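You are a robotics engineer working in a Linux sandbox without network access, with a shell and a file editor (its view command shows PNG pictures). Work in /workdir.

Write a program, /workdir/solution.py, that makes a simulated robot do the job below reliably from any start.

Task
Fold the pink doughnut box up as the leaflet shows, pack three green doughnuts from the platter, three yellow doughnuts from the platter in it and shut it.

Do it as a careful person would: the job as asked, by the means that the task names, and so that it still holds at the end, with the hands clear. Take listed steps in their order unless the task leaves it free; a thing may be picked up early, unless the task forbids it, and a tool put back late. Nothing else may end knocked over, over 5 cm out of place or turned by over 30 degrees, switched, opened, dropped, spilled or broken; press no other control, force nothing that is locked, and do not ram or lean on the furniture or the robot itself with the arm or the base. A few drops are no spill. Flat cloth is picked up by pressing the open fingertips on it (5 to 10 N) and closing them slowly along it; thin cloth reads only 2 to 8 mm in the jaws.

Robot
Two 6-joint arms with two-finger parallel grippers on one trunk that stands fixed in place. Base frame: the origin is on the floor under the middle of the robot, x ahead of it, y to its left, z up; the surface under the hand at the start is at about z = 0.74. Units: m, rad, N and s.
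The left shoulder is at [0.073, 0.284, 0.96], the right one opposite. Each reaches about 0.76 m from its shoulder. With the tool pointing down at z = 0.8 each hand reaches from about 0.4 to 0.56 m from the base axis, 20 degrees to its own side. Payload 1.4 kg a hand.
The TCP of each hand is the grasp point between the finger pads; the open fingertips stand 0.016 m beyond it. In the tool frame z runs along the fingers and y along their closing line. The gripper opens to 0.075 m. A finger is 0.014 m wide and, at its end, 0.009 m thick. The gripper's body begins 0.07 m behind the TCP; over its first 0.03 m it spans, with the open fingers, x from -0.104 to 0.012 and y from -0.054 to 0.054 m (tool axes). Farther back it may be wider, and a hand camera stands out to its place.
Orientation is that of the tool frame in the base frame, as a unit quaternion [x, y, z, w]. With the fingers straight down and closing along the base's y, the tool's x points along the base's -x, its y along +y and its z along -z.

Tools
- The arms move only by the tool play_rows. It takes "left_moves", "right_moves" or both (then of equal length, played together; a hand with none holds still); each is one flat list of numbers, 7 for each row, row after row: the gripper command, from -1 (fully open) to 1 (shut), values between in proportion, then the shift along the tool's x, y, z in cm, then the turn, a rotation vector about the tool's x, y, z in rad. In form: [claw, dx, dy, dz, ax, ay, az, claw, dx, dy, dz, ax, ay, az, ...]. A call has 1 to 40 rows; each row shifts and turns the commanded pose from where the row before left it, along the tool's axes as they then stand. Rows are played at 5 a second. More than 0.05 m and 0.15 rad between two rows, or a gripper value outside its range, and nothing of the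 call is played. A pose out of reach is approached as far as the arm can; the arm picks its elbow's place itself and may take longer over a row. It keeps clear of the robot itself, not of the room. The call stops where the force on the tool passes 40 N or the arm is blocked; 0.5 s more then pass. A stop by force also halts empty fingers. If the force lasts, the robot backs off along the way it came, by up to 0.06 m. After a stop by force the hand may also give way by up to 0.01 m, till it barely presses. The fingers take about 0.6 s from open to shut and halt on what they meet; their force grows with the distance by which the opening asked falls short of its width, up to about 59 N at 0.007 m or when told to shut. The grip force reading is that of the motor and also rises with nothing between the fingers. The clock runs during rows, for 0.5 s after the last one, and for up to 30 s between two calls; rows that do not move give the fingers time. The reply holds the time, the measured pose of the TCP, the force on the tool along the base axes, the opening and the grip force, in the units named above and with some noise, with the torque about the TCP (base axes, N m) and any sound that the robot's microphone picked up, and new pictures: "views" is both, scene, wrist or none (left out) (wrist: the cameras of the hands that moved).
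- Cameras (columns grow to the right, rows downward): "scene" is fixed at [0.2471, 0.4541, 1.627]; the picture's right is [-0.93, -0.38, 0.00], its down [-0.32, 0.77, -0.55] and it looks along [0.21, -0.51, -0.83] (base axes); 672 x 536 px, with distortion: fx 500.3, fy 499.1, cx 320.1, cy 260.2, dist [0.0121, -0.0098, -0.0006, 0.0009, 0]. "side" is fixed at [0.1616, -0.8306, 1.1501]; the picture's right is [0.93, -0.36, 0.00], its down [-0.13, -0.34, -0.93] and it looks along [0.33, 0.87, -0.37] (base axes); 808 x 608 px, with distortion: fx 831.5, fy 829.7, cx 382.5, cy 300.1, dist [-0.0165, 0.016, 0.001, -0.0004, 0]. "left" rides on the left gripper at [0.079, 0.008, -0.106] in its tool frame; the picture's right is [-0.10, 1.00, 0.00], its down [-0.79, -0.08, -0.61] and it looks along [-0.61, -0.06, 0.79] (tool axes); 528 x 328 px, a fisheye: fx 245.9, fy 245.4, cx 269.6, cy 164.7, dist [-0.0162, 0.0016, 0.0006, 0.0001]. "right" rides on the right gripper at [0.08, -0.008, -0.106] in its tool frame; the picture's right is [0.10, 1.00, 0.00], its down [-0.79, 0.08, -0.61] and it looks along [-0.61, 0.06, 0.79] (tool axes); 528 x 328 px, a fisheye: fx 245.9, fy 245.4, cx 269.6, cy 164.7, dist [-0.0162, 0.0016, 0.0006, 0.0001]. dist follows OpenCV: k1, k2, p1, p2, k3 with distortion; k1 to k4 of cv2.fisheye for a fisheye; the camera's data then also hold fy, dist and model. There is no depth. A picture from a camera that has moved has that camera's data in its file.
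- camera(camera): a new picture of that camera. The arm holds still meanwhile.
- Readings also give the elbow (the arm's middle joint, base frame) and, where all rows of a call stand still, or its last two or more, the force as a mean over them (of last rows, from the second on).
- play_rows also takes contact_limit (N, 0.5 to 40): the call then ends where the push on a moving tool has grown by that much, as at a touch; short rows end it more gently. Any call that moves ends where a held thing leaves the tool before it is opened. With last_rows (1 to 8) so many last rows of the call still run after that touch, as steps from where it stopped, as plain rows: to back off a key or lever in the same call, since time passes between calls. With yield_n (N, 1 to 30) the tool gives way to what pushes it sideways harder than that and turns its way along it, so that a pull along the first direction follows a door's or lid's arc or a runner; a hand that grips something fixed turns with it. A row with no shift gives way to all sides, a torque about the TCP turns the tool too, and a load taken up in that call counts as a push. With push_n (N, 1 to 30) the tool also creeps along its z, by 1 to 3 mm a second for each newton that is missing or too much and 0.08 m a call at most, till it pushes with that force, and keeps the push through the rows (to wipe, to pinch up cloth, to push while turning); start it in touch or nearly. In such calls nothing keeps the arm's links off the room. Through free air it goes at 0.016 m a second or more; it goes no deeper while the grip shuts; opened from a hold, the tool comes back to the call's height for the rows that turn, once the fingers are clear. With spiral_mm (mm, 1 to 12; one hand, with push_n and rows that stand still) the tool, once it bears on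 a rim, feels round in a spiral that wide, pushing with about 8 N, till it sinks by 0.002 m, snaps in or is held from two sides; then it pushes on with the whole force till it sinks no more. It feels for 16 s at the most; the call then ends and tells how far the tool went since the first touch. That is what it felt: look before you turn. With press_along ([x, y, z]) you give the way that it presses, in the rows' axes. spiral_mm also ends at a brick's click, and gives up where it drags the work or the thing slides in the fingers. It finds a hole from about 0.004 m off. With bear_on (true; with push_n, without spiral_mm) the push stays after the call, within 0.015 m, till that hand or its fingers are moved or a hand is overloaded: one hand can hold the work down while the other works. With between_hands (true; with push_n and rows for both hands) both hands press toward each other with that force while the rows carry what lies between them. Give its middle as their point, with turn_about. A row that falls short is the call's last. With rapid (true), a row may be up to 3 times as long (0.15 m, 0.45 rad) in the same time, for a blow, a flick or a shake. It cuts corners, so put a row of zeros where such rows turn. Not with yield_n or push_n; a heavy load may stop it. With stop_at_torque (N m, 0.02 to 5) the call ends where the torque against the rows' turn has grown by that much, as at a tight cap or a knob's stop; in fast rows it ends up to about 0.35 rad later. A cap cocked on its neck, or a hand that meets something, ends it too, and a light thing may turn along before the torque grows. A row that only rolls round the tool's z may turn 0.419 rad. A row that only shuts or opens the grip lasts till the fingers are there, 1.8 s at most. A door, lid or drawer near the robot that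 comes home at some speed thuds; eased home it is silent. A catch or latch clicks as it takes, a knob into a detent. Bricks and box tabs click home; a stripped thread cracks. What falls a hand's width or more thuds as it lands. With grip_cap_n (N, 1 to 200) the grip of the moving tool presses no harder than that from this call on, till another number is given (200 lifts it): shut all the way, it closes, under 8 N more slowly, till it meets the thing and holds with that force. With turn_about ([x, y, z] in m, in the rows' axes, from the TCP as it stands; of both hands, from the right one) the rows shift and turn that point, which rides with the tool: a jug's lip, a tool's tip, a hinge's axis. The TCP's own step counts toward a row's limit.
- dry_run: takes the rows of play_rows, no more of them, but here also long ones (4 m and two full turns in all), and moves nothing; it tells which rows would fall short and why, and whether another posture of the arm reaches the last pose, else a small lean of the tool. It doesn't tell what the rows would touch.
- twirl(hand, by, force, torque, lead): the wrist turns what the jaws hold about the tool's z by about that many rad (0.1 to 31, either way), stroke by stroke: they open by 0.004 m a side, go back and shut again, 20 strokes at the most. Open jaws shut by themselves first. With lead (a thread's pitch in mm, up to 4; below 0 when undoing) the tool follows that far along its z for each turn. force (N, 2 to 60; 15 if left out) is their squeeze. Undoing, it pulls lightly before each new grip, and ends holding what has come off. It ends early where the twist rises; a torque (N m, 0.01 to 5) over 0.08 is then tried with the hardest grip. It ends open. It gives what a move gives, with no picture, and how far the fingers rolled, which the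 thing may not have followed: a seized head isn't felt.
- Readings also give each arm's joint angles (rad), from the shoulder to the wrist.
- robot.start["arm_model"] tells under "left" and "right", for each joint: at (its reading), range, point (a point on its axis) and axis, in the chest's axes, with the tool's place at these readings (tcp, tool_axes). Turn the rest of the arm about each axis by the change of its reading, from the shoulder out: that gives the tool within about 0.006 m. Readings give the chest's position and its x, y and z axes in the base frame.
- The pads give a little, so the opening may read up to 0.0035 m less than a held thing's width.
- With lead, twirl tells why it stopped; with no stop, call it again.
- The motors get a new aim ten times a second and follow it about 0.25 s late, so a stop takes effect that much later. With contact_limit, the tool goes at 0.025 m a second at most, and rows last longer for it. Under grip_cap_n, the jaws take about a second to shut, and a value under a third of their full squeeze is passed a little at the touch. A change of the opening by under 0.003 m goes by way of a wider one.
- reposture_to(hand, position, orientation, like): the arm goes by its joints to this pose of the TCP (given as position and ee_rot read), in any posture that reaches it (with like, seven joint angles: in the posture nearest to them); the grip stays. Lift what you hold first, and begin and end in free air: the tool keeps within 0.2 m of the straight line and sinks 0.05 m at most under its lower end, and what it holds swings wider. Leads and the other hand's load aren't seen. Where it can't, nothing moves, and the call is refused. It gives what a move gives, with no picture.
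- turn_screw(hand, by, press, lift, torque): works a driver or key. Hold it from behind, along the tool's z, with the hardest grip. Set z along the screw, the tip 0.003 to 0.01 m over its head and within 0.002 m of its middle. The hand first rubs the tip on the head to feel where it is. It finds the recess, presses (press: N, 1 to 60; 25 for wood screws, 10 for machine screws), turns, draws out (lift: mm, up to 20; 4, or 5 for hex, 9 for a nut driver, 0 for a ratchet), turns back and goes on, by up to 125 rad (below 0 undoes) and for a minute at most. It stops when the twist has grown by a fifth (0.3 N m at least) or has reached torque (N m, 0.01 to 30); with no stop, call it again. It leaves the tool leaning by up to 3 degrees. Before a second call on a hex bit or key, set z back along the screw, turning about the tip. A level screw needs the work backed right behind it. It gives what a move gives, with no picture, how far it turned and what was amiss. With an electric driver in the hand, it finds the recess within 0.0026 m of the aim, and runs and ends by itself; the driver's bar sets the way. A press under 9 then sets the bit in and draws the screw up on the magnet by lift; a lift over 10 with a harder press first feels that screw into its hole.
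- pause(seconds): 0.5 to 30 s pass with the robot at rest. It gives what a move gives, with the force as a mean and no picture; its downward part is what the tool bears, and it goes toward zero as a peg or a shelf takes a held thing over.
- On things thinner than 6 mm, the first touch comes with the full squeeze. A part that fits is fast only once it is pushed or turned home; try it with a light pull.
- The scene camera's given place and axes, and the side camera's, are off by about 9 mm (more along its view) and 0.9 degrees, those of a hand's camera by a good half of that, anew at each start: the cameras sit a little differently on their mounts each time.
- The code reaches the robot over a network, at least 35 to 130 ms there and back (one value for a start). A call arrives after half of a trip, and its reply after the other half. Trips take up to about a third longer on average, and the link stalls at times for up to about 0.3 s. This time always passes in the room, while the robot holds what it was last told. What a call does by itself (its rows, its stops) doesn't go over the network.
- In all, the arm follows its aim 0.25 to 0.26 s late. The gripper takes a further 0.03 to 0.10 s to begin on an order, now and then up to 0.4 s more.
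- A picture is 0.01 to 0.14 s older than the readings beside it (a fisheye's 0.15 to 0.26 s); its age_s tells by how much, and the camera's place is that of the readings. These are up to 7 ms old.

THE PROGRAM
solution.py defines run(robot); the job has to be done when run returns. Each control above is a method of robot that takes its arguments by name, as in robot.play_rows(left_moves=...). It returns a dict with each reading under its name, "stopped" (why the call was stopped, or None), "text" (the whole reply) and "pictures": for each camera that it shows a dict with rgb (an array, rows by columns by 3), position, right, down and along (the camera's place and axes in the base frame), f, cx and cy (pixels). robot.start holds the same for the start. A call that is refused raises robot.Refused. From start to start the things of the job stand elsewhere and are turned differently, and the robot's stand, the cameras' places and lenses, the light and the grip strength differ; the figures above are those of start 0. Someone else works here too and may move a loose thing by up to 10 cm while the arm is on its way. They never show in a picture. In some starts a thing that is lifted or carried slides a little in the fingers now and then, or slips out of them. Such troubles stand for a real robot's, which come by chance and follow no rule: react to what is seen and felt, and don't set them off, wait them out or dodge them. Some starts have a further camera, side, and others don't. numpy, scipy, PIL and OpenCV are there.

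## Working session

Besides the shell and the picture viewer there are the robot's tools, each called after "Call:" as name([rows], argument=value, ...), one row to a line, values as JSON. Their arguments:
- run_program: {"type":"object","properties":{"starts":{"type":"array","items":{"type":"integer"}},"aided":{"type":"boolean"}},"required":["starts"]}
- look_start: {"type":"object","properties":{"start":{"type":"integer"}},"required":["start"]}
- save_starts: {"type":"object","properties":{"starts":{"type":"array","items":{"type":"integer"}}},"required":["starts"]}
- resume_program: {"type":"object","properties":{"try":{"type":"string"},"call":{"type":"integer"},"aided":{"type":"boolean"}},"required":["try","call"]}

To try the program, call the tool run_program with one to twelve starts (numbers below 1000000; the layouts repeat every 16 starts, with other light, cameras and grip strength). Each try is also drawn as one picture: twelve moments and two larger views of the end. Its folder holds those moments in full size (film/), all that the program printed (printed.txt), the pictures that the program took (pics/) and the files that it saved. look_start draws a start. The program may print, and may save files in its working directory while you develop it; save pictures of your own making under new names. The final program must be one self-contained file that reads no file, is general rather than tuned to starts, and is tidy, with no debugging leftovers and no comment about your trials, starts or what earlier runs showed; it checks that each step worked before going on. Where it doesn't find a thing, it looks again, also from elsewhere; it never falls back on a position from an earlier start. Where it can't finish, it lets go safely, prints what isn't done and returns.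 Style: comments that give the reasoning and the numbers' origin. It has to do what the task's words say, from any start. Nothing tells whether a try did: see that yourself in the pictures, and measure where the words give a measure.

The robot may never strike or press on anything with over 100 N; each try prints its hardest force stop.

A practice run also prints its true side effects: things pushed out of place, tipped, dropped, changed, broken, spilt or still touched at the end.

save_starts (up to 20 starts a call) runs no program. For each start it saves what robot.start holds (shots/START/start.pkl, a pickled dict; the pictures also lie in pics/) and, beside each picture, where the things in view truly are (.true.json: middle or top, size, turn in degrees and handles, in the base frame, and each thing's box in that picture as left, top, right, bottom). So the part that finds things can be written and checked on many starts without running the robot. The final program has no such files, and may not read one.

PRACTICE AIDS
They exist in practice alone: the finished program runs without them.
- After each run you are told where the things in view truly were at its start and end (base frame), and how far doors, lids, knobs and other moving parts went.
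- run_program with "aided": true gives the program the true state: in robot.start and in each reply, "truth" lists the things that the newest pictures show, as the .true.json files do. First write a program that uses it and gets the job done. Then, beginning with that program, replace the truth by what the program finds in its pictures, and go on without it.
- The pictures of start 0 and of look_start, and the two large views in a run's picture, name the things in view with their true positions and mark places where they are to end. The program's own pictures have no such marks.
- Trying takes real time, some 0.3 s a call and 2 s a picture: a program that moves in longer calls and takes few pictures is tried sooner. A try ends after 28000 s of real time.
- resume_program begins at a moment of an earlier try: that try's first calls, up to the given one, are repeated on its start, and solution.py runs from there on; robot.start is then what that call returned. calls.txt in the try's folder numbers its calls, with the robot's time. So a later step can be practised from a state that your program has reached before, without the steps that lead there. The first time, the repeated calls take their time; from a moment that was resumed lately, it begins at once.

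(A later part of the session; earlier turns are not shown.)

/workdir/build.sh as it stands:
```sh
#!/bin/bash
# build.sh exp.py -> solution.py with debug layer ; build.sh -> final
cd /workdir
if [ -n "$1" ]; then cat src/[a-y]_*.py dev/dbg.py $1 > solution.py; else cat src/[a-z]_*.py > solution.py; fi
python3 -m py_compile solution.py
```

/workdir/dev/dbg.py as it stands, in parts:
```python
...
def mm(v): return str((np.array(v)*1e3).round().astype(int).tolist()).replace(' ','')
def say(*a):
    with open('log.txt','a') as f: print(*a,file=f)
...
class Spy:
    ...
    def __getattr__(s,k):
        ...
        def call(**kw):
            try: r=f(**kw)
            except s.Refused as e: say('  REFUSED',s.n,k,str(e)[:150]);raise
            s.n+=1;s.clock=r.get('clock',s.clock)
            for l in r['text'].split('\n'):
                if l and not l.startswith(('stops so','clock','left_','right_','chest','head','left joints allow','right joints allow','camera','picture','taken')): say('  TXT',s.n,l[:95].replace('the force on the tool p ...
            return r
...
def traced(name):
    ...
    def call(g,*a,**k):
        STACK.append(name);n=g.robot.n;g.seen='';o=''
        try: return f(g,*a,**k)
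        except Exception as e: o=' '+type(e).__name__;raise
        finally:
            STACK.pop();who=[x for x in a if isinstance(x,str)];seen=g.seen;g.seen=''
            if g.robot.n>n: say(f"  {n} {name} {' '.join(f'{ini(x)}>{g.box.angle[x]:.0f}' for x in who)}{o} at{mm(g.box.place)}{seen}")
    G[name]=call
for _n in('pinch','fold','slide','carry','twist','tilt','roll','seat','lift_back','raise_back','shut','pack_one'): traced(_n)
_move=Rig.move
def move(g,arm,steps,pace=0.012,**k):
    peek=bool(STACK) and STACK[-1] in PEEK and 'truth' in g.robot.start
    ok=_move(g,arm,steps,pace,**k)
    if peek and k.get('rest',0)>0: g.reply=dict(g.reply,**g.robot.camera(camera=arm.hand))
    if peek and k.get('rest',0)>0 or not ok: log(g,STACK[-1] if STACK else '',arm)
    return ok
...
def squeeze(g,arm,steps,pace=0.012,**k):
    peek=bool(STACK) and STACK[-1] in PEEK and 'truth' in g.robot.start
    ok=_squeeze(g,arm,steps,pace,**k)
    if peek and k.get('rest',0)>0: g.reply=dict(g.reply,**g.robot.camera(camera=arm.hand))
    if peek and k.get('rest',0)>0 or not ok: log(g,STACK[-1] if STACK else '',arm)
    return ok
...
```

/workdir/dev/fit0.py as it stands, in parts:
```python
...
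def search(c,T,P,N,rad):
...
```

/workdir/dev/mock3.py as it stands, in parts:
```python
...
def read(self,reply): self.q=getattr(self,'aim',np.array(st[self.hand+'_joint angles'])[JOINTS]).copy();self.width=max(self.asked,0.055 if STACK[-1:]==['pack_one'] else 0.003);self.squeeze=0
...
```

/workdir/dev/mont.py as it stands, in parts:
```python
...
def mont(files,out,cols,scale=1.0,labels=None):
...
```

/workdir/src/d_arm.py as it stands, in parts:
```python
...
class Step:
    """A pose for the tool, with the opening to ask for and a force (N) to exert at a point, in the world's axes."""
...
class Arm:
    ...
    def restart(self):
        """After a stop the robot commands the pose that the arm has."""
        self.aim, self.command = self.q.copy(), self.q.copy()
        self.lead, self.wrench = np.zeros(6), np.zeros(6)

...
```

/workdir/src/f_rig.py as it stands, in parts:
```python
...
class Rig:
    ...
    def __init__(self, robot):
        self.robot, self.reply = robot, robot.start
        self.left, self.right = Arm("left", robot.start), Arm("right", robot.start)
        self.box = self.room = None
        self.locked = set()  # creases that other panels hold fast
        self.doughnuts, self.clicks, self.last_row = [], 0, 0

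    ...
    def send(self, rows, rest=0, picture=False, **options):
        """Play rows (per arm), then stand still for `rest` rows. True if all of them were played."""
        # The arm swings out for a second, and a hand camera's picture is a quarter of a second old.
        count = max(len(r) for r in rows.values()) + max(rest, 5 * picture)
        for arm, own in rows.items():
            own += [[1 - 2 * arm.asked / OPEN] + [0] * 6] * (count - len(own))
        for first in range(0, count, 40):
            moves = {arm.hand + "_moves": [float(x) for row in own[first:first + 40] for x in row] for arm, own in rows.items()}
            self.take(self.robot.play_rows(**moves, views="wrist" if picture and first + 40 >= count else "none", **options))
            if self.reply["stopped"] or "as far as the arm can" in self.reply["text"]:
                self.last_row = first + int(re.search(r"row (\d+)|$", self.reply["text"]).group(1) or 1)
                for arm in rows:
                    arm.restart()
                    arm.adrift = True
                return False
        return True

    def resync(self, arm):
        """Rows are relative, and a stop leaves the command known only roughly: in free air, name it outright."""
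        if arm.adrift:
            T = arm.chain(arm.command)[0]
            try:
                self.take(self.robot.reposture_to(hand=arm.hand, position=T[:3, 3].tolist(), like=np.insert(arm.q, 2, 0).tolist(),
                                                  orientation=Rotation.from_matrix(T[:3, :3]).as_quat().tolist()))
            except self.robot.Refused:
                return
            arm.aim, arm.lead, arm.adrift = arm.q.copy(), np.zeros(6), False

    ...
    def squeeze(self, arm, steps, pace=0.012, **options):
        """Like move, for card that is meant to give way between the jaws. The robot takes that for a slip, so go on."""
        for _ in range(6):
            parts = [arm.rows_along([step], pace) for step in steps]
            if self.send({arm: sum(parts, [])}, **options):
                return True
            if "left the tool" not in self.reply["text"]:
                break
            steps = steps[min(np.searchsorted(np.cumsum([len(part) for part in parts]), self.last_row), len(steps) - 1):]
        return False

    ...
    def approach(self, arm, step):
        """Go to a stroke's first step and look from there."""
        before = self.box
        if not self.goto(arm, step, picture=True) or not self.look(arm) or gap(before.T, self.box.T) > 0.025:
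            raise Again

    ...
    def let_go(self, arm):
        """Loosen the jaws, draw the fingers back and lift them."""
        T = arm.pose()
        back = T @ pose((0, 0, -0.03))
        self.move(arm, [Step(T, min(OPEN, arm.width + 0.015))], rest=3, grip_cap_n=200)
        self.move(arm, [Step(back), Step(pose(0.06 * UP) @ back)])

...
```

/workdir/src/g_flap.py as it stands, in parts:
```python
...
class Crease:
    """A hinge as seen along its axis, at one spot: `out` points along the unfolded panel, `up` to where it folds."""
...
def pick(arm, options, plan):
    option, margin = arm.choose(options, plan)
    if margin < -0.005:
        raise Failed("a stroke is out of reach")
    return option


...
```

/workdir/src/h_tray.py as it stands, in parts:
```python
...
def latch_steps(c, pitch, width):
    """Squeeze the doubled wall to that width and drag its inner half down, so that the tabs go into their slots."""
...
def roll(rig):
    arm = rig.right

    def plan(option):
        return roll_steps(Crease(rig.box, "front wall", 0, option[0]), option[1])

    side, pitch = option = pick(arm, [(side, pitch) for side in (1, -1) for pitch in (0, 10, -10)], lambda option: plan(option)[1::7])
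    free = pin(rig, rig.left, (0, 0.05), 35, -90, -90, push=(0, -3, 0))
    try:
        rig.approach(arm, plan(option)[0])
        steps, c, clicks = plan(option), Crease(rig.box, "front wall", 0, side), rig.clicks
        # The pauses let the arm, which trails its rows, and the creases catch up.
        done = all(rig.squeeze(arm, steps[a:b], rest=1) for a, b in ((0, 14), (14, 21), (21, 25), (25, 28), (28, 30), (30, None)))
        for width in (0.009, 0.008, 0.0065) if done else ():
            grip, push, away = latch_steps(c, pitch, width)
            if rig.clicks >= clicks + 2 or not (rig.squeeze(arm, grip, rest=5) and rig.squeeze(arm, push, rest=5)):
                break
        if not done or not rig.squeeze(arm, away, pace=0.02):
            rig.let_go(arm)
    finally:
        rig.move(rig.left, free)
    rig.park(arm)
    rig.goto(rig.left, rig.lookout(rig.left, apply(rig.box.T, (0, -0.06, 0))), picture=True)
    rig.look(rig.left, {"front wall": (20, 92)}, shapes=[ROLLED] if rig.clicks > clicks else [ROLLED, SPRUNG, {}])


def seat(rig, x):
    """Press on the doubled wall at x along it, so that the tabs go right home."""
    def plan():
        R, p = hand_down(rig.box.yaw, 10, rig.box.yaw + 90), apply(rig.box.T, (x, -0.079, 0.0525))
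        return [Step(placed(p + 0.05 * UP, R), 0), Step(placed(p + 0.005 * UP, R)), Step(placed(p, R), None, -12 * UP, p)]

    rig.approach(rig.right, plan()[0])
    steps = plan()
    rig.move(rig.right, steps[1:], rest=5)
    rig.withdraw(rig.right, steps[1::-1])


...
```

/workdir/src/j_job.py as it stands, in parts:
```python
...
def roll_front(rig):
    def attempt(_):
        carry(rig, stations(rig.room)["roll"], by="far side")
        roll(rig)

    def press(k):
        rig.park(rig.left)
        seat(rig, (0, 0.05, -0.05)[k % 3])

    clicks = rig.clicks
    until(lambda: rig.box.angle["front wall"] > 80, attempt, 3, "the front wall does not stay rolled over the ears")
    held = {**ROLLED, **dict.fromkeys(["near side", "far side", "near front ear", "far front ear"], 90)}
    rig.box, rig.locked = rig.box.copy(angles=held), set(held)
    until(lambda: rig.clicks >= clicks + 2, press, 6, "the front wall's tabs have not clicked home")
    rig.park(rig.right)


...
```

View /workdir/runs/081_start101/film.png

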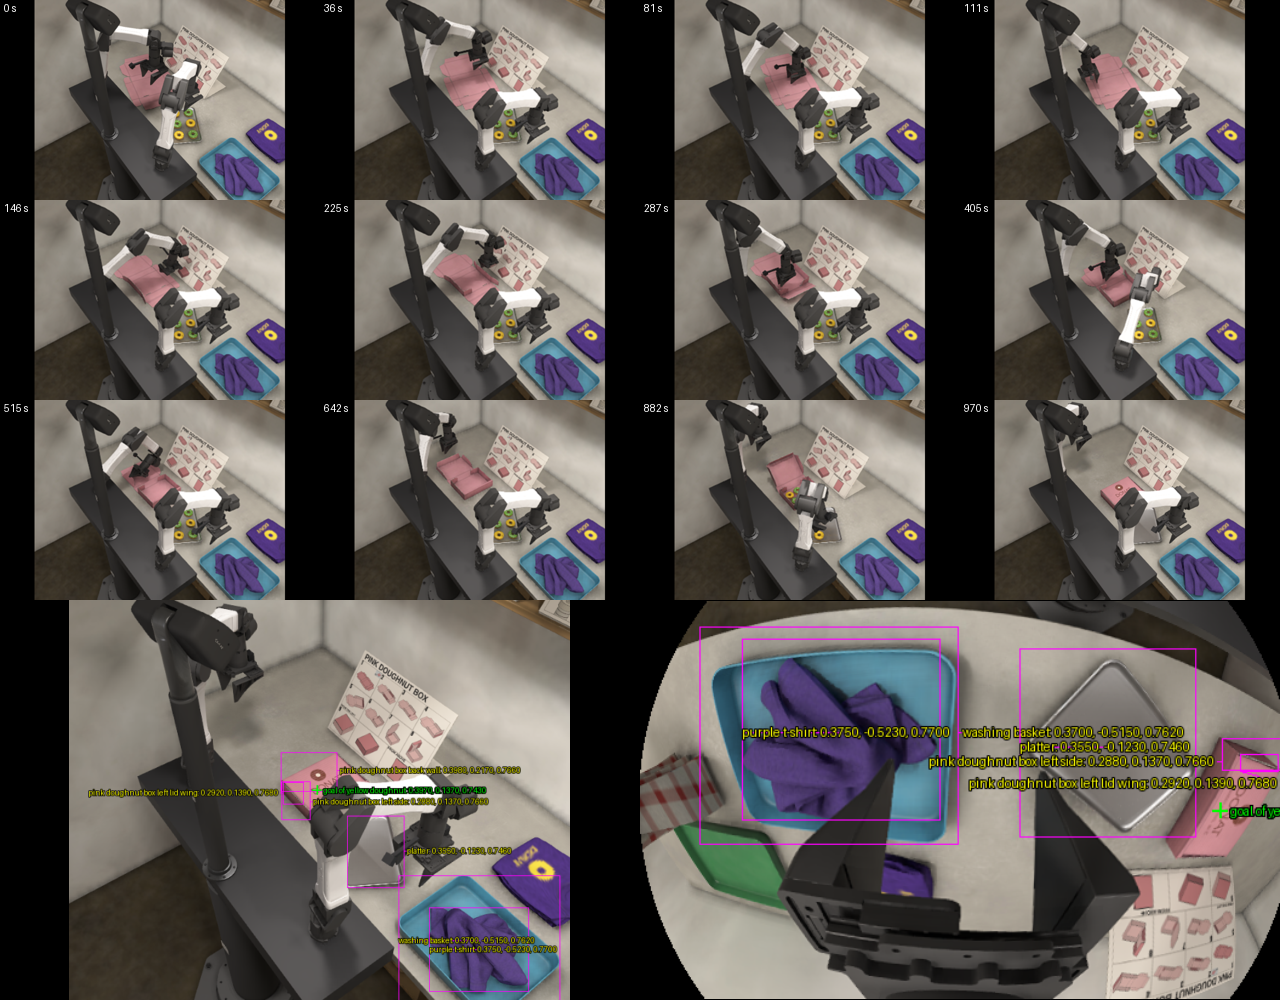

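```bash
cd /workdir && ls runs/081_start110/film runs/081_start110/pics | tr '\n' ' ' | cut -c1-1500; echo; sed -n '110,116p' runs/081_start110/calls.txt; cat dev/mont.py | head -20
```

```text
runs/081_start110/film: 00_0s.png 01_26s.png 02_56s.png 03_80s.png 04_97s.png 05_134s.png 06_168s.png 07_216s.png 08_266s.png 09_319s.png 10_403s.png 11_455s.png  runs/081_start110/pics: 000_left.json 000_left.png 000_right.json 000_right.png 000_scene.json 000_scene.png 000_side.json 000_side.png 002_left.json 002_left.png 003_left.json 003_left.png 005_left.json 005_left.png 006_left.json 006_left.png 008_left.json 008_left.png 010_left.json 010_left.png 011_left.json 011_left.png 014_right.json 014_right.png 016_right.json 016_right.png 018_right.json 018_right.png 020_right.json 020_right.png 023_right.json 023_right.png 026_left.json 026_left.png 034_left.json 034_left.png 037_left.json 037_left.png 045_left.json 045_left.png 046_left.json 046_left.png 051_left.json 051_left.png 054_left.json 054_left.png 055_left.json 055_left.png 062_left.json 062_left.png 064_left.json 064_left.png 072_left.json 072_left.png 073_left.json 073_left.png 081_left.json 081_left.png 084_left.json 084_left.png 089_left.json 089_left.png 090_left.json 090_left.png 094_left.json 094_left.png 095_left.json 095_left.png 101_left.json 101_left.png 102_left.json 102_left.png 106_left.json 106_left.png 107_left.json 107_left.png 111_left.json 111_left.png 112_left.json 112_left.png 116_left.json 116_left.png 117_left.json 117_left.png 119_right.json 119_right.png 122_right.json 122_right.png 124_right.json 124_right.png 126_right.json 126_right.png 128_right.json 128_right.png 130_right.json 130_r

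110 392.3 s play_rows
111 398.4 s play_rows
112 403.0 s play_rows
113 403.0 s camera
114 404.9 s play_rows
115 407.3 s play_rows
116 407.4 s camera
import sys,cv2,numpy as np
def mont(files,out,cols,scale=1.0,labels=None):
    ims=[]
    for i,f in enumerate(files):
        im=cv2.imread(f) if isinstance(f,str) else f
        if im is None: im=np.zeros((100,100,3),np.uint8)
        if scale!=1: im=cv2.resize(im,None,fx=scale,fy=scale,interpolation=cv2.INTER_AREA if scale<1 else cv2.INTER_CUBIC)
        im=im.copy()
        if labels: cv2.putText(im,str(labels[i]),(4,16),0,0.5,(0,255,255),1)
        ims.append(im)
    h=max(i.shape[0] for i in ims);w=max(i.shape[1] for i in ims)
    rows=(len(ims)+cols-1)//cols
    M=np.zeros((rows*h,cols*w,3),np.uint8)
    for k,im in enumerate(ims):
        M[k//cols*h:k//cols*h+im.shape[0],k%cols*w:k%cols*w+im.shape[1]]=im
    cv2.imwrite(out,M)
if __name__=='__main__':
    mont(sys.argv[4:],sys.argv[1],int(sys.argv[2]),float(sys.argv[3]),[f.split('/')[-1][:-4] for f in sys.argv[4:]])
```

```bash
cd /workdir && ls runs/081_start110/pics | grep png | tail -22 | tr '\n' ' '; python3 - <<'EOF'
import sys,cv2,glob
sys.path.insert(0,'dev')
from mont import mont
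R='runs/081_start110/'
a=cv2.imread(R+'film/10_403s.png');print(a.shape)
p=sorted(glob.glob(R+'pics/*_left.png'))
mont([a[:400,100:620],p[-3],p[-2],p[-1]],'view/a.png',2,1.0,['403',p[-3][-12:],p[-2][-12:],p[-1][-12:]])
EOF
```

```text
126_right.png 128_right.png 130_right.png 132_right.png 135_right.png 137_right.png 143_left.png 144_left.png 147_left.png 150_left.png 151_left.png 153_left.png 156_left.png 157_left.png 160_left.png 163_left.png 164_left.png 166_left.png 169_left.png 170_left.png 173_left.png 176_left.png (400, 640, 3)
```

View /workdir/view/a.png

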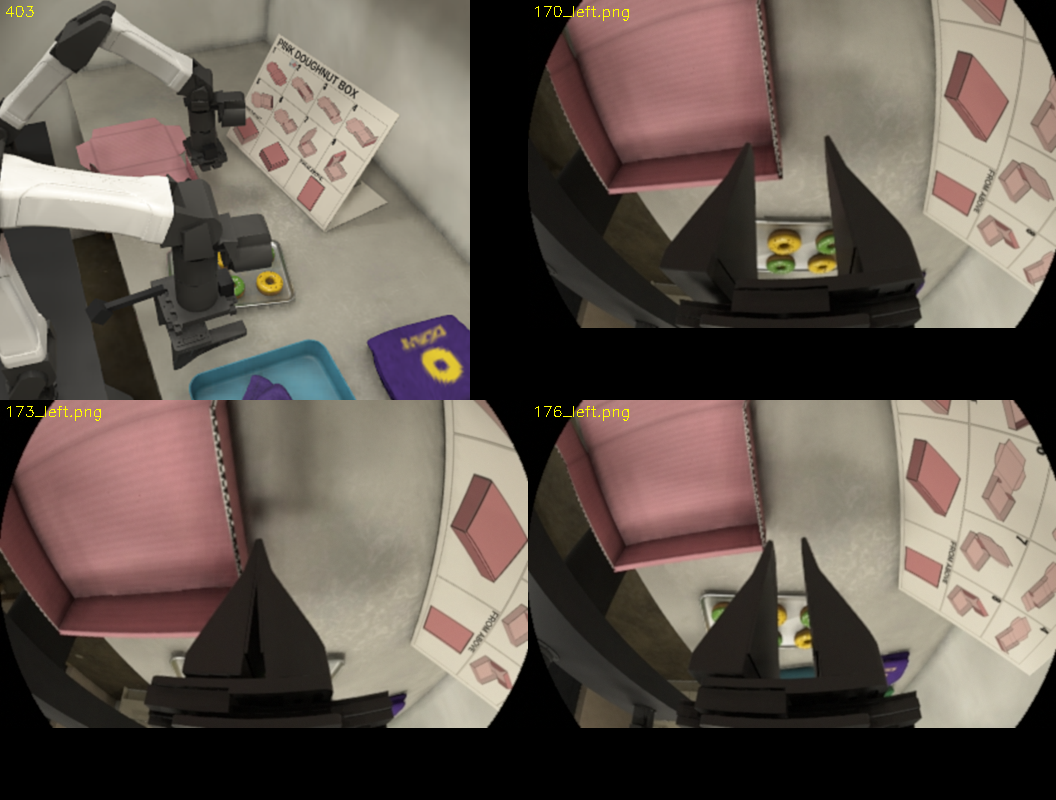

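```bash
cd /workdir && sed -n '/DONE 4/,$p' runs/081_start101/log.txt | cut -c1-190
```

```text
DONE 4 roll_front call 94 t354 cpu65
  94 carry  at[405,168,-3] fs=90
  98 twist nbe>84 at[401,168,-24] nbe=84
  106 twist fbe>80 at[400,164,-7] fbe=80 fs=89
DONE 5 fold_back_ears call 115 t451 cpu80
  115 pinch nw>12 at[393,167,11] nw=10
  122 pinch nw>17 at[390,167,12] nw=17
  129 fold nw>83 at[385,169,4] nw=83
  135 carry  at[378,249,-4] fs=90
  139 pinch fw>14 at[381,250,-4] fw=15
  146 fold fw>84 at[386,250,-5] fw=84
  152 pinch lf>19 at[386,251,-4] lf=18
  159 fold lf>77 at[386,254,-8] lf=77
DONE 6 crease_lid call 165 t642 cpu112
  165 carry  at[371,138,-5]
    look 176 0.73 bw17/13
  172 lift_back  at[372,143,-4] bw=13
    look 180 0.60 bw45/39
  176 raise_back  at[372,146,3] bw=39
DONE 7 fold_back call 181 t725 cpu125
    nuts 183 6 in true
    nuts 192 6 in g[72,37] true g[61,36,14]
  181 pack_one  at[373,147,-4] fs=89 fbe=84
    nuts 193 6 in g[72,37] true g[61,36,14]
    nuts 202 6 in g[61,36] y[-65,33] true g[61,35,14] y[-67,29,14]
  192 pack_one  at[381,147,-2]
    nuts 203 6 in g[61,36] y[-65,33] true g[61,35,14] y[-67,29,14]
    nuts 212 6 in g[68,38] y[64,-26] y[-61,28] true g[61,34,14] y[-68,29,14] y[56,-32,14]
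  202 pack_one  at[378,149,-22] bw=37
    nuts 213 6 in g[66,31] y[-62,25] y[63,-21] true g[61,34,14] y[-68,29,14] y[56,-32,14]
    nuts 222 6 in g[64,34] g[-61,-34] y[-66,29] y[55,-20] true g[61,35,14] g[-63,-33,14] y[-68,30,14] y[57,-32,14]
  212 pack_one  at[386,148,-13]
    nuts 223 6 in g[64,34] g[-61,-34] y[-66,29] y[55,-20] true g[61,35,14] g[-63,-33,14] y[-68,30,14] y[57,-32,14]
    nuts 232 6 in g[-2,34] g[62,35] y[54,-30] g[-62,-35] y[-67,29] true g[61,34,14] g[-63,-33,14] g[-3,33,14] y[-68,29,14] y[56,-32,14]
  222 pack_one  at[387,148,-16]
    nuts 233 6 in g[-2,34] g[62,35] y[54,-30] g[-62,-35] y[-67,29] true g[61,34,14] g[-63,-33,14] g[-3,33,14] y[-68,29,14] y[56,-32,14]
    nuts 242 6 in g[65,31] g[1,29] g[-59,-37] y[-65,24] y[60,-35] y[-6,-26] true g[61,34,14] g[-64,-33,14] g[-2,33,14] y[-67,30,14] y[56,-32,14] y[-9,-22,14]
  232 pack_one  at[385,150,-12]
DONE 8 pack call 242 t904 cpu159
    247 shut l[-2,90,179] e[-2,-1,0] F[0,1,0] w0.0 box[3,-2,6] lid=15
    249 shut l[-2,42,162] e[-2,-6,-2] F[0,2,4] w0.0 box[3,-1,6] lid=21
    251 shut l[-3,11,134] e[-3,-4,-4] F[0,1,5] w0.0 box[3,-1,6] lid=41
    253 shut l[-3,-9,112] e[-3,-3,-3] F[0,2,4] w0.0 box[3,-2,6] lid=56 nw=87
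    256 shut l[-5,-25,91] e[-5,1,-6] F[0,2,4] w0.0 box[3,-6,-12] lid=68
    258 shut r[1,-68,73] e[1,2,3] F[0,-4,1] w0.1 box[2,-6,-12] lf=117
    260 shut l[-5,-29,79] e[-5,11,2] F[0,5,9] w0.0 box[3,-6,-12] lid=75
    264 shut l[-5,-35,50] e[-5,7,-6] F[0,4,10] w0.0 box[2,-7,-12] lid=92 lf=88 bw=90
  242 shut  at[384,143,-1]
    look 269 0.85 lf77/88
DONE 9 shut_lid call 269 t964 cpu164
```

```bash
cd /workdir && cat > dev/sub.py <<'EOF'
def sub(path, old, new, count=1):
    s=open(path).read()
    assert old in s, (path, old)
    open(path,'w').write(s.replace(old,new,count))
def between(path,a,b,new):
    s=open(path).read();i=s.index(a);j=s.index(b,i) if b else len(s)
    open(path,'w').write(s[:i]+new+s[j:])
EOF
python3 - <<'EOF'
import sys;sys.path.insert(0,'dev')
from sub import *
f='src/f_rig.py'
between(f,'''            if self.reply["stopped"] or "as far as''','    def resync','''            text, stopped = self.reply["text"], self.reply["stopped"]
            if stopped or "as far as the arm can" in text:
                # A stop resets the commands of both arms, so one that was holding the box down has to press anew.
                halted = (self.left, self.right) if stopped else tuple(rows)
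                pressing = {arm: (arm.aim, arm.wrench) for arm in halted if arm not in rows and arm.wrench.any()}
                for arm in halted:
                    arm.restart()
                    arm.adrift = True
                for arm, push in pressing.items():
                    self.send({arm: arm.row(*push)})
                row = re.search(r"row (\\d+).*left the tool", text)
                self.slipped_at = row and first + int(row.group(1))
                return False
        return True

''')
sub(f,'self.doughnuts, self.clicks, self.last_row = [], 0, 0','self.doughnuts, self.clicks = [], 0\n        self.slipped_at = None  # the row in which the last stop came, if that was for a slip')
sub(f,'''            if "left the tool" not in self.reply["text"]:''','''            if not self.slipped_at:''')
sub(f,'self.last_row), len','self.slipped_at), len')
h='src/h_tray.py'
between(h,'''        for width in (0.009, 0.008, 0.0065) if done''','    finally:','''        grip, push, away = latch_steps(c, pitch, 0.009)
        if done and rig.clicks < clicks + 2 and rig.squeeze(arm, grip, rest=5):
            rig.squeeze(arm, push, rest=5)
        if not done or not rig.squeeze(arm, away, pace=0.02):
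            rig.let_go(arm)
''')
sub(h,'''def seat(rig, x):''','''def latch(rig, width):
    """Tabs that stand on the bottom beside their slots get there when the doubled wall is squeezed."""
    arm = rig.right

    def plan(side):
        return latch_steps(Crease(rig.box, "front wall", 0, side), 0, width)

    side = pick(arm, (1, -1), lambda side: plan(side)[1])
    rig.approach(arm, Step(plan(side)[2][-1].T, 0.035))
    grip, push, away = plan(side)
    done = rig.move(arm, [Step(grip[1].T)], pace=0.02) and rig.squeeze(arm, grip[1:], rest=5) and rig.squeeze(arm, push, rest=5)
    if not done or not rig.squeeze(arm, away, pace=0.02):
        rig.let_go(arm)


def seat(rig, x):''')
sub('src/j_job.py','''        seat(rig, (0, 0.05, -0.05)[k % 3])''','''        if k % 2:
            latch(rig, 0.0085 - 0.0005 * k)
        else:
            seat(rig, (0, 0, 0.05, -0.05)[k // 2])''')
sub('src/j_job.py','press, 6,','press, 8,')
d='dev/dbg.py'
sub(d,"say('  TXT',s.n,l[:95]","say('  TXT',s.n,'LF',mm(np.array(r.get('left_contact_force',0))/1e3),l[:170 if 'reach' in l else 65]")
sub(d,"'roll','seat',","'roll','seat','latch',")
EOF
echo "PEEK={'shut','latch'}
def run(robot): drive(robot)" > exp/x.py; ./build.sh exp/x.py && python3 dev/mock3.py 14 && tail -1 /tmp/mock_start14/log.txt
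```

```text
ALL DONE
DONE 9 shut_lid call 231 t704 cpu41
```

Call:
run_program(starts=[96,97,99,104,109,111], aided=true)

```text
start 96: the program ran to its end; ended at 624 s after 140 calls; force stops 1, the hardest at 40 N; side effects: none; picture: runs/082_start96/film.png
truly, at the start (base frame, m): pink doughnut box middle [0.498, 0.026, 0.741], turned -1.0 degrees; green doughnut middle [0.426, -0.252, 0.755], turned 73.0 degrees; pink doughnut box inside top [0.498, 0.027, 0.743], turned -1.0 degrees; green doughnut middle [0.478, -0.349, 0.755], turned -74.0 degrees; green doughnut middle [0.576, -0.296, 0.755], turned -3.0 degrees; yellow doughnut middle [0.553, -0.371, 0.755], turned 68.0 degrees; yellow doughnut middle [0.501, -0.274, 0.755], turned -145.0 degrees; yellow doughnut middle [0.404, -0.326, 0.755], turned 144.0 degrees; pink doughnut box left side middle [0.364, 0.027, 0.741], turned to 0.0 degrees (shut 90.0, open 0.0); pink doughnut box left front ear middle [0.363, -0.08, 0.741], turned to -0.0 degrees (shut 90.0, open 0.0); pink doughnut box left back ear middle [0.365, 0.133, 0.741], turned to 0.0 degrees (shut 90.0, open 0.0); pink doughnut box front wall middle [0.497, -0.081, 0.741], turned to -0.0 degrees (shut 90.0, open 0.0); purple t-shirt middle [0.475, -0.623, 0.77]; pink doughnut box wall top middle [0.496, -0.108, 0.741], turned to -0.0 degrees (shut 90.0, open 0.0); pink doughnut box inner wall middle [0.496, -0.136, 0.741], turned to -0.0 degrees (shut 90.0, open 0.0); washing basket middle [0.47, -0.615, 0.762], turned -90.0 degrees
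truly, at the end (base frame, m): pink doughnut box middle [0.36, 0.189, 0.742], turned 1.0 degrees; green doughnut middle [0.426, -0.252, 0.755], turned 73.0 degrees; pink doughnut box inside top [0.36, 0.191, 0.743], turned 1.0 degrees; green doughnut middle [0.478, -0.349, 0.755], turned -74.0 degrees; green doughnut middle [0.576, -0.296, 0.755], turned -3.0 degrees; yellow doughnut middle [0.553, -0.371, 0.755], turned 68.0 degrees; yellow doughnut middle [0.501, -0.274, 0.755], turned -145.0 degrees; yellow doughnut middle [0.404, -0.326, 0.755], turned 144.0 degrees; pink doughnut box inner wall middle [0.362, 0.103, 0.791], turned to 62.6 degrees (shut 90.0, open 0.0); pink doughnut box wall top middle [0.362, 0.078, 0.783], turned to 54.9 degrees (shut 90.0, open 0.0); pink doughnut box front wall middle [0.362, 0.092, 0.761], turned to 51.5 degrees (shut 90.0, open 0.0); pink doughnut box left front ear middle [0.281, 0.107, 0.767], turned to 86.4 degrees (shut 90.0, open 0.0); pink doughnut box right front ear middle [0.442, 0.111, 0.767], turned to 86.5 degrees (shut 90.0, open 0.0); pink doughnut box left side middle [0.25, 0.187, 0.766], turned to 88.8 degrees (shut 90.0, open 0.0); pink doughnut box right side middle [0.469, 0.191, 0.766], turned to 89.0 degrees (shut 90.0, open 0.0); pink doughnut box back wall middle [0.357, 0.295, 0.742], turned to -0.0 degrees (shut 90.0, open 0.0)
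truly, parts that move: pink doughnut box left side turns from 90 (shut) to 0 (open) degrees: 0 at the start, 0 to 150.4 on the way, 88.8 at the end; pink doughnut box left front ear turns from 90 (shut) to 0 (open) degrees: -0 at the start, -37.5 to 144.5 on the way, 86.4 at the end; pink doughnut box left back ear turns from 90 (shut) to 0 (open) degrees: 0 at the start, -38 to 0.2 on the way, -17.5 at the end; pink doughnut box front wall turns from 90 (shut) to 0 (open) degrees: -0 at the start, -0 to 90.7 on the way, 51.5 at the end; pink doughnut box wall top turns from 90 (shut) to 0 (open) degrees: -0 at the start, -0 to 98.6 on the way, 54.9 at the end; pink doughnut box inner wall turns from 90 (shut) to 0 (open) degrees: -0 at the start, -0 to 109.7 on the way, 62.6 at the end; pink doughnut box left lid wing turns from 90 (shut) to 0 (open) degrees: 0 at the start, 0 to 0.1 on the way, 0.1 at the end; pink doughnut box lid flap turns from 90 (shut) to 0 (open) degrees: 0 at the start, 0 to 0 on the way, 0 at the end
FAILED 4 Failed('a stroke is out of reach')

start 97: the program ran to its end; ended at 1087 s after 283 calls; force stops 0; side effects: none; picture: runs/082_start97/film.png
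truly, at the start (base frame, m): pink doughnut box middle [0.381, 0.263, 0.741], turned -7.0 degrees; green doughnut middle [0.352, -0.08, 0.755], turned -164.0 degrees; pink doughnut box inside top [0.382, 0.264, 0.743], turned -7.0 degrees; green doughnut middle [0.428, 0.001, 0.755], turned 125.0 degrees; green doughnut middle [0.508, -0.074, 0.755], turned -88.0 degrees; yellow doughnut middle [0.35, -0.002, 0.755], turned -93.0 degrees; yellow doughnut middle [0.506, 0.004, 0.755], turned -17.0 degrees; yellow doughnut middle [0.43, -0.077, 0.755], turned 54.0 degrees; purple t-shirt middle [0.375, -0.423, 0.77]; pink doughnut box front wall middle [0.368, 0.157, 0.741], turned to -0.0 degrees (shut 90.0, open 0.0); washing basket middle [0.37, -0.415, 0.762], turned -90.0 degrees; pink doughnut box wall top middle [0.364, 0.13, 0.741], turned to -0.0 degrees (shut 90.0, open 0.0); pink doughnut box inner wall middle [0.36, 0.103, 0.741], turned to -0.0 degrees (shut 90.0, open 0.0); pink doughnut box left front ear middle [0.235, 0.173, 0.741], turned to -0.0 degrees (shut 90.0, open 0.0); pink doughnut box left side middle [0.249, 0.28, 0.741], turned to 0.0 degrees (shut 90.0, open 0.0); pink doughnut box right front ear middle [0.5, 0.139, 0.741], turned to -0.0 degrees (shut 90.0, open 0.0)
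truly, at the end (base frame, m): pink doughnut box middle [0.382, 0.155, 0.741], turned -3.0 degrees; green doughnut middle [0.32, 0.189, 0.754], turned -162.0 degrees; pink doughnut box inside top [0.382, 0.157, 0.743], turned -3.0 degrees; green doughnut middle [0.444, 0.126, 0.754], turned 66.0 degrees; green doughnut middle [0.381, 0.131, 0.754], turned -163.0 degrees; yellow doughnut middle [0.447, 0.186, 0.754], turned 56.0 degrees; yellow doughnut middle [0.318, 0.127, 0.754], turned 71.0 degrees; yellow doughnut middle [0.385, 0.189, 0.754], turned -136.0 degrees; purple t-shirt middle [0.375, -0.423, 0.77]; washing basket middle [0.37, -0.415, 0.762], turned -90.0 degrees; pink doughnut box left back ear middle [0.304, 0.237, 0.766], turned to 89.8 degrees (shut 90.0, open 0.0); pink doughnut box back wall middle [0.386, 0.237, 0.766], turned to 90.3 degrees (shut 90.0, open 0.0); pink doughnut box left lid wing middle [0.277, 0.162, 0.768], turned to 87.9 degrees (shut 90.0, open 0.0); pink doughnut box right back ear middle [0.468, 0.23, 0.766], turned to 89.8 degrees (shut 90.0, open 0.0); pink doughnut box left side middle [0.273, 0.16, 0.766], turned to 89.5 degrees (shut 90.0, open 0.0); pink doughnut box lid middle [0.383, 0.16, 0.787], turned to 92.0 degrees (shut 90.0, open 0.0)
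truly, parts that move: pink doughnut box front wall turns from 90 (shut) to 0 (open) degrees: -0 at the start, -0 to 90.8 on the way, 89.5 at the end; pink doughnut box wall top turns from 90 (shut) to 0 (open) degrees: -0 at the start, -0 to 97.4 on the way, 81.2 at the end; pink doughnut box inner wall turns from 90 (shut) to 0 (open) degrees: -0 at the start, -0 to 101.6 on the way, 97.9 at the end; pink doughnut box left front ear turns from 90 (shut) to 0 (open) degrees: -0 at the start, -30.6 to 142.5 on the way, 89.6 at the end; pink doughnut box left side turns from 90 (shut) to 0 (open) degrees: 0 at the start, 0 to 148.8 on the way, 89.5 at the end; pink doughnut box right front ear turns from 90 (shut) to 0 (open) degrees: -0 at the start, -42 to 132.7 on the way, 89.6 at the end; pink doughnut box left back ear turns from 90 (shut) to 0 (open) degrees: 0 at the start, -31.1 to 144.4 on the way, 89.8 at the end; pink doughnut box back wall turns from 90 (shut) to 0 (open) degrees: -0 at the start, -1.4 to 90.5 on the way, 90.3 at the end
ALL DONE

start 99: the program ran to its end; ended at 1121 s after 307 calls; force stops 1, the hardest at 40 N; side effects: none; picture: runs/082_start99/film.png
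truly, at the start (base frame, m): pink doughnut box middle [0.355, 0.124, 0.741], turned -8.0 degrees; green doughnut middle [0.46, -0.286, 0.755], turned -77.0 degrees; pink doughnut box inside top [0.356, 0.126, 0.743], turned -8.0 degrees; green doughnut middle [0.464, -0.13, 0.755], turned -1.0 degrees; green doughnut middle [0.384, -0.206, 0.755], turned -148.0 degrees; yellow doughnut middle [0.462, -0.208, 0.755], turned 141.0 degrees; yellow doughnut middle [0.382, -0.284, 0.755], turned -6.0 degrees; yellow doughnut middle [0.386, -0.128, 0.755], turned 70.0 degrees; pink doughnut box left front ear middle [0.209, 0.035, 0.741], turned to -0.0 degrees (shut 90.0, open 0.0); pink doughnut box front wall middle [0.341, 0.018, 0.741], turned to -0.0 degrees (shut 90.0, open 0.0); pink doughnut box wall top middle [0.338, -0.009, 0.741], turned to -0.0 degrees (shut 90.0, open 0.0); pink doughnut box inner wall middle [0.334, -0.036, 0.741], turned to -0.0 degrees (shut 90.0, open 0.0); pink doughnut box left side middle [0.223, 0.141, 0.741], turned to 0.0 degrees (shut 90.0, open 0.0); pink doughnut box left back ear middle [0.237, 0.246, 0.741], turned to 0.0 degrees (shut 90.0, open 0.0); platter middle [0.423, -0.207, 0.746], turned 179.0 degrees; pink doughnut box right front ear middle [0.474, 0.0, 0.741], turned to -0.0 degrees (shut 90.0, open 0.0)
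truly, at the end (base frame, m): pink doughnut box middle [0.385, 0.157, 0.741], turned -1.0 degrees; green doughnut middle [0.444, 0.185, 0.754], turned 102.0 degrees; pink doughnut box inside top [0.385, 0.159, 0.743], turned -1.0 degrees; green doughnut middle [0.456, 0.129, 0.754], turned 13.0 degrees; green doughnut middle [0.38, 0.193, 0.754], turned -88.0 degrees; yellow doughnut middle [0.324, 0.188, 0.754], turned 124.0 degrees; yellow doughnut middle [0.312, 0.126, 0.754], turned 177.0 degrees; yellow doughnut middle [0.383, 0.132, 0.754], turned 102.0 degrees; platter middle [0.423, -0.207, 0.746], turned 179.0 degrees; purple t-shirt middle [0.325, -0.573, 0.77]; washing basket middle [0.32, -0.565, 0.762], turned -90.0 degrees; pink doughnut box left back ear middle [0.304, 0.236, 0.766], turned to 89.9 degrees (shut 90.0, open 0.0); pink doughnut box back wall middle [0.385, 0.238, 0.766], turned to 90.4 degrees (shut 90.0, open 0.0); pink doughnut box left lid wing middle [0.279, 0.16, 0.768], turned to 87.9 degrees (shut 90.0, open 0.0); pink doughnut box left side middle [0.275, 0.158, 0.766], turned to 89.5 degrees (shut 90.0, open 0.0); pink doughnut box right back ear middle [0.467, 0.234, 0.766], turned to 89.9 degrees (shut 90.0, open 0.0)
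truly, parts that move: pink doughnut box left front ear turns from 90 (shut) to 0 (open) degrees: -0 at the start, -32.4 to 142.2 on the way, 89.6 at the end; pink doughnut box front wall turns from 90 (shut) to 0 (open) degrees: -0 at the start, -0 to 91.2 on the way, 89.5 at the end; pink doughnut box wall top turns from 90 (shut) to 0 (open) degrees: -0 at the start, -0 to 97.5 on the way, 79.9 at the end; pink doughnut box inner wall turns from 90 (shut) to 0 (open) degrees: -0 at the start, -0 to 108.5 on the way, 99.1 at the end; pink doughnut box left side turns from 90 (shut) to 0 (open) degrees: 0 at the start, 0 to 149.1 on the way, 89.5 at the end; pink doughnut box left back ear turns from 90 (shut) to 0 (open) degrees: 0 at the start, -32.9 to 144.2 on the way, 89.9 at the end; pink doughnut box right front ear turns from 90 (shut) to 0 (open) degrees: -0 at the start, -40.7 to 138.6 on the way, 89.6 at the end; pink doughnut box left lid wing turns from 90 (shut) to 0 (open) degrees: 0 at the start, 0 to 138.7 on the way, 87.9 at the end
ALL DONE

start 104: the program ran to its end; ended at 438 s after 115 calls; force stops 0; side effects: none; picture: runs/082_start104/film.png
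truly, at the start (base frame, m): pink doughnut box middle [0.456, 0.35, 0.741], turned 4.0 degrees; green doughnut middle [0.322, 0.01, 0.755], turned 119.0 degrees; pink doughnut box inside top [0.456, 0.351, 0.743], turned 4.0 degrees; green doughnut middle [0.362, -0.141, 0.755], turned -165.0 degrees; green doughnut middle [0.417, -0.046, 0.755], turned 48.0 degrees; yellow doughnut middle [0.437, -0.121, 0.755], turned -94.0 degrees; yellow doughnut middle [0.397, 0.03, 0.755], turned -170.0 degrees; yellow doughnut middle [0.342, -0.066, 0.755], turned -23.0 degrees; purple t-shirt middle [0.425, -0.423, 0.77]; pink doughnut box left front ear middle [0.329, 0.234, 0.741], turned to -0.0 degrees (shut 90.0, open 0.0); washing basket middle [0.42, -0.415, 0.762], turned -90.0 degrees; pink doughnut box left side middle [0.323, 0.341, 0.741], turned to 0.0 degrees (shut 90.0, open 0.0); pink doughnut box front wall middle [0.463, 0.243, 0.741], turned to -0.0 degrees (shut 90.0, open 0.0); pink doughnut box wall top middle [0.464, 0.216, 0.741], turned to -0.0 degrees (shut 90.0, open 0.0); pink doughnut box inner wall middle [0.466, 0.188, 0.741], turned to -0.0 degrees (shut 90.0, open 0.0); pink doughnut box left back ear middle [0.316, 0.447, 0.741], turned to 0.0 degrees (shut 90.0, open 0.0)
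truly, at the end (base frame, m): pink doughnut box middle [0.328, 0.259, 0.741], turned -1.0 degrees; green doughnut middle [0.325, 0.024, 0.755], turned 119.0 degrees; pink doughnut box inside top [0.328, 0.261, 0.743], turned -1.0 degrees; green doughnut middle [0.362, -0.141, 0.755], turned -165.0 degrees; green doughnut middle [0.417, -0.046, 0.755], turned 48.0 degrees; yellow doughnut middle [0.437, -0.121, 0.755], turned -94.0 degrees; yellow doughnut middle [0.397, 0.03, 0.755], turned -170.0 degrees; yellow doughnut middle [0.342, -0.066, 0.755], turned -23.0 degrees; pink doughnut box inner wall middle [0.327, 0.172, 0.791], turned to 64.1 degrees (shut 90.0, open 0.0); pink doughnut box wall top middle [0.326, 0.148, 0.783], turned to 53.0 degrees (shut 90.0, open 0.0); pink doughnut box left front ear middle [0.246, 0.18, 0.767], turned to 85.9 degrees (shut 90.0, open 0.0); pink doughnut box front wall middle [0.327, 0.162, 0.761], turned to 51.5 degrees (shut 90.0, open 0.0); pink doughnut box left side middle [0.218, 0.261, 0.766], turned to 88.3 degrees (shut 90.0, open 0.0); pink doughnut box right front ear middle [0.407, 0.178, 0.766], turned to 86.9 degrees (shut 90.0, open 0.0); pink doughnut box right side middle [0.437, 0.257, 0.766], turned to 89.4 degrees (shut 90.0, open 0.0); pink doughnut box left back ear middle [0.213, 0.366, 0.766], turned to -15.2 degrees (shut 90.0, open 0.0)
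truly, parts that move: pink doughnut box left front ear turns from 90 (shut) to 0 (open) degrees: -0 at the start, -32.5 to 144.2 on the way, 85.9 at the end; pink doughnut box left side turns from 90 (shut) to 0 (open) degrees: 0 at the start, 0 to 149.2 on the way, 88.3 at the end; pink doughnut box front wall turns from 90 (shut) to 0 (open) degrees: -0 at the start, -0 to 90.7 on the way, 51.5 at the end; pink doughnut box wall top turns from 90 (shut) to 0 (open) degrees: -0 at the start, -0 to 97.3 on the way, 53 at the end; pink doughnut box inner wall turns from 90 (shut) to 0 (open) degrees: -0 at the start, -0 to 109 on the way, 64.1 at the end; pink doughnut box left back ear turns from 90 (shut) to 0 (open) degrees: 0 at the start, -33 to 0 on the way, -15.2 at the end; pink doughnut box right front ear turns from 90 (shut) to 0 (open) degrees: -0 at the start, -43.2 to 138.3 on the way, 86.9 at the end; pink doughnut box right side turns from 90 (shut) to 0 (open) degrees: 0 at the start, 0 to 151.8 on the way, 89.4 at the end
FAILED 4 Failed('a stroke is out of reach')

start 109: the program ran to its end; ended at 437 s after 106 calls; force stops 0; side effects: none; picture: runs/082_start109/film.png
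truly, at the start (base frame, m): pink doughnut box middle [0.398, 0.18, 0.741], turned 34.0 degrees; green doughnut middle [0.357, -0.176, 0.755], turned -53.0 degrees; pink doughnut box inside top [0.397, 0.182, 0.743], turned 34.0 degrees; green doughnut middle [0.274, -0.103, 0.755], turned 94.0 degrees; green doughnut middle [0.43, -0.093, 0.755], turned 18.0 degrees; yellow doughnut middle [0.352, -0.098, 0.755], turned -124.0 degrees; yellow doughnut middle [0.435, -0.171, 0.755], turned 89.0 degrees; yellow doughnut middle [0.279, -0.181, 0.755], turned 165.0 degrees; platter middle [0.355, -0.137, 0.746], turned -86.0 degrees; pink doughnut box left side middle [0.287, 0.106, 0.741], turned to 0.0 degrees (shut 90.0, open 0.0); pink doughnut box left back ear middle [0.228, 0.194, 0.741], turned to 0.0 degrees (shut 90.0, open 0.0); pink doughnut box left front ear middle [0.347, 0.017, 0.741], turned to -0.0 degrees (shut 90.0, open 0.0); pink doughnut box back wall middle [0.338, 0.268, 0.741], turned to -0.0 degrees (shut 90.0, open 0.0); pink doughnut box front wall middle [0.457, 0.092, 0.741], turned to -0.0 degrees (shut 90.0, open 0.0); pink doughnut box wall top middle [0.473, 0.069, 0.741], turned to -0.0 degrees (shut 90.0, open 0.0); pink doughnut box inner wall middle [0.488, 0.046, 0.741], turned to -0.0 degrees (shut 90.0, open 0.0)
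truly, at the end (base frame, m): pink doughnut box middle [0.387, 0.233, 0.742], turned 1.0 degrees; green doughnut middle [0.357, -0.176, 0.755], turned -53.0 degrees; pink doughnut box inside top [0.387, 0.234, 0.743], turned 1.0 degrees; green doughnut middle [0.274, -0.103, 0.755], turned 94.0 degrees; green doughnut middle [0.43, -0.093, 0.755], turned 18.0 degrees; yellow doughnut middle [0.352, -0.098, 0.755], turned -124.0 degrees; yellow doughnut middle [0.435, -0.171, 0.755], turned 89.0 degrees; yellow doughnut middle [0.279, -0.181, 0.755], turned 165.0 degrees; pink doughnut box inner wall middle [0.388, 0.109, 0.781], turned to 51.1 degrees (shut 90.0, open 0.0); pink doughnut box wall top middle [0.388, 0.102, 0.756], turned to 46.5 degrees (shut 90.0, open 0.0); pink doughnut box front wall middle [0.388, 0.127, 0.747], turned to 13.7 degrees (shut 90.0, open 0.0); pink doughnut box left front ear middle [0.306, 0.151, 0.768], turned to 84.1 degrees (shut 90.0, open 0.0); pink doughnut box right front ear middle [0.469, 0.151, 0.768], turned to 81.6 degrees (shut 90.0, open 0.0); pink doughnut box left side middle [0.276, 0.232, 0.766], turned to 86.2 degrees (shut 90.0, open 0.0); pink doughnut box right side middle [0.498, 0.234, 0.766], turned to 85.4 degrees (shut 90.0, open 0.0); pink doughnut box back wall middle [0.385, 0.339, 0.742], turned to -0.1 degrees (shut 90.0, open 0.0)
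truly, parts that move: pink doughnut box left side turns from 90 (shut) to 0 (open) degrees: 0 at the start, 0 to 149.8 on the way, 86.2 at the end; pink doughnut box left back ear turns from 90 (shut) to 0 (open) degrees: 0 at the start, -35.5 to 0 on the way, -16.4 at the end; pink doughnut box left front ear turns from 90 (shut) to 0 (open) degrees: -0 at the start, -35 to 144.5 on the way, 84.1 at the end; pink doughnut box back wall turns from 90 (shut) to 0 (open) degrees: -0 at the start, -1.6 to 2.6 on the way, -0.1 at the end; pink doughnut box front wall turns from 90 (shut) to 0 (open) degrees: -0 at the start, -0.1 to 90.6 on the way, 13.7 at the end; pink doughnut box wall top turns from 90 (shut) to 0 (open) degrees: -0 at the start, -0 to 97.7 on the way, 46.5 at the end; pink doughnut box inner wall turns from 90 (shut) to 0 (open) degrees: -0 at the start, -0 to 109.7 on the way, 51.1 at the end; pink doughnut box lid turns from 90 (shut) to 0 (open) degrees: -0 at the start, -0.1 to 0.2 on the way, 0 at the end
FAILED 4 Failed('a stroke is out of reach')

start 111: the program ran to its end; ended at 467 s after 111 calls; force stops 1, the hardest at 40 N; side effects: none; picture: runs/082_start111/film.png
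truly, at the start (base frame, m): pink doughnut box middle [0.499, 0.125, 0.741], turned -4.0 degrees; green doughnut middle [0.407, -0.294, 0.755], turned 163.0 degrees; pink doughnut box inside top [0.5, 0.127, 0.743], turned -4.0 degrees; green doughnut middle [0.452, -0.144, 0.755], turned 88.0 degrees; green doughnut middle [0.504, -0.241, 0.755], turned 16.0 degrees; yellow doughnut middle [0.482, -0.316, 0.755], turned -125.0 degrees; yellow doughnut middle [0.43, -0.219, 0.755], turned -55.0 degrees; yellow doughnut middle [0.527, -0.166, 0.755], turned 158.0 degrees; pink doughnut box left front ear middle [0.359, 0.027, 0.741], turned to -0.0 degrees (shut 90.0, open 0.0); pink doughnut box left side middle [0.366, 0.135, 0.741], turned to 0.0 degrees (shut 90.0, open 0.0); pink doughnut box front wall middle [0.492, 0.019, 0.741], turned to -0.0 degrees (shut 90.0, open 0.0); pink doughnut box wall top middle [0.49, -0.009, 0.741], turned to -0.0 degrees (shut 90.0, open 0.0); pink doughnut box inner wall middle [0.488, -0.036, 0.741], turned to -0.0 degrees (shut 90.0, open 0.0); pink doughnut box left back ear middle [0.374, 0.24, 0.741], turned to 0.0 degrees (shut 90.0, open 0.0); purple t-shirt middle [0.475, -0.573, 0.77]; washing basket middle [0.47, -0.565, 0.762], turned -90.0 degrees
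truly, at the end (base frame, m): pink doughnut box middle [0.367, 0.194, 0.742], turned -1.0 degrees; green doughnut middle [0.407, -0.294, 0.755], turned 163.0 degrees; pink doughnut box inside top [0.367, 0.195, 0.743], turned -1.0 degrees; green doughnut middle [0.452, -0.144, 0.755], turned 88.0 degrees; green doughnut middle [0.504, -0.241, 0.755], turned 16.0 degrees; yellow doughnut middle [0.482, -0.316, 0.755], turned -125.0 degrees; yellow doughnut middle [0.43, -0.219, 0.755], turned -55.0 degrees; yellow doughnut middle [0.527, -0.166, 0.755], turned 158.0 degrees; pink doughnut box wall top middle [0.367, 0.115, 0.792], turned to 70.2 degrees (shut 90.0, open 0.0); pink doughnut box inner wall middle [0.367, 0.119, 0.769], turned to 106.9 degrees (shut 90.0, open 0.0); pink doughnut box front wall middle [0.367, 0.112, 0.766], turned to 89.6 degrees (shut 90.0, open 0.0); pink doughnut box left front ear middle [0.287, 0.116, 0.766], turned to 89.6 degrees (shut 90.0, open 0.0); pink doughnut box right front ear middle [0.446, 0.114, 0.766], turned to 89.6 degrees (shut 90.0, open 0.0); pink doughnut box left side middle [0.258, 0.195, 0.766], turned to 89.8 degrees (shut 90.0, open 0.0); pink doughnut box right side middle [0.476, 0.193, 0.766], turned to 90.2 degrees (shut 90.0, open 0.0); pink doughnut box back wall middle [0.368, 0.3, 0.742], turned to -0.0 degrees (shut 90.0, open 0.0)
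truly, parts that move: pink doughnut box left front ear turns from 90 (shut) to 0 (open) degrees: -0 at the start, -31.6 to 142.7 on the way, 89.6 at the end; pink doughnut box left side turns from 90 (shut) to 0 (open) degrees: 0 at the start, 0 to 149 on the way, 89.8 at the end; pink doughnut box front wall turns from 90 (shut) to 0 (open) degrees: -0 at the start, -0 to 91.2 on the way, 89.6 at the end; pink doughnut box wall top turns from 90 (shut) to 0 (open) degrees: -0 at the start, -0 to 98.6 on the way, 70.2 at the end; pink doughnut box inner wall turns from 90 (shut) to 0 (open) degrees: -0 at the start, -0 to 108.3 on the way, 106.9 at the end; pink doughnut box left back ear turns from 90 (shut) to 0 (open) degrees: 0 at the start, -32.1 to 0.1 on the way, -14.7 at the end; pink doughnut box left lid wing turns from 90 (shut) to 0 (open) degrees: 0 at the start, 0 to 0.1 on the way, 0.1 at the end; pink doughnut box back wall turns from 90 (shut) to 0 (open) degrees: -0 at the start, -0.3 to 0.8 on the way, -0 at the end
FAILED 4 Failed('a stroke is out of reach')
```

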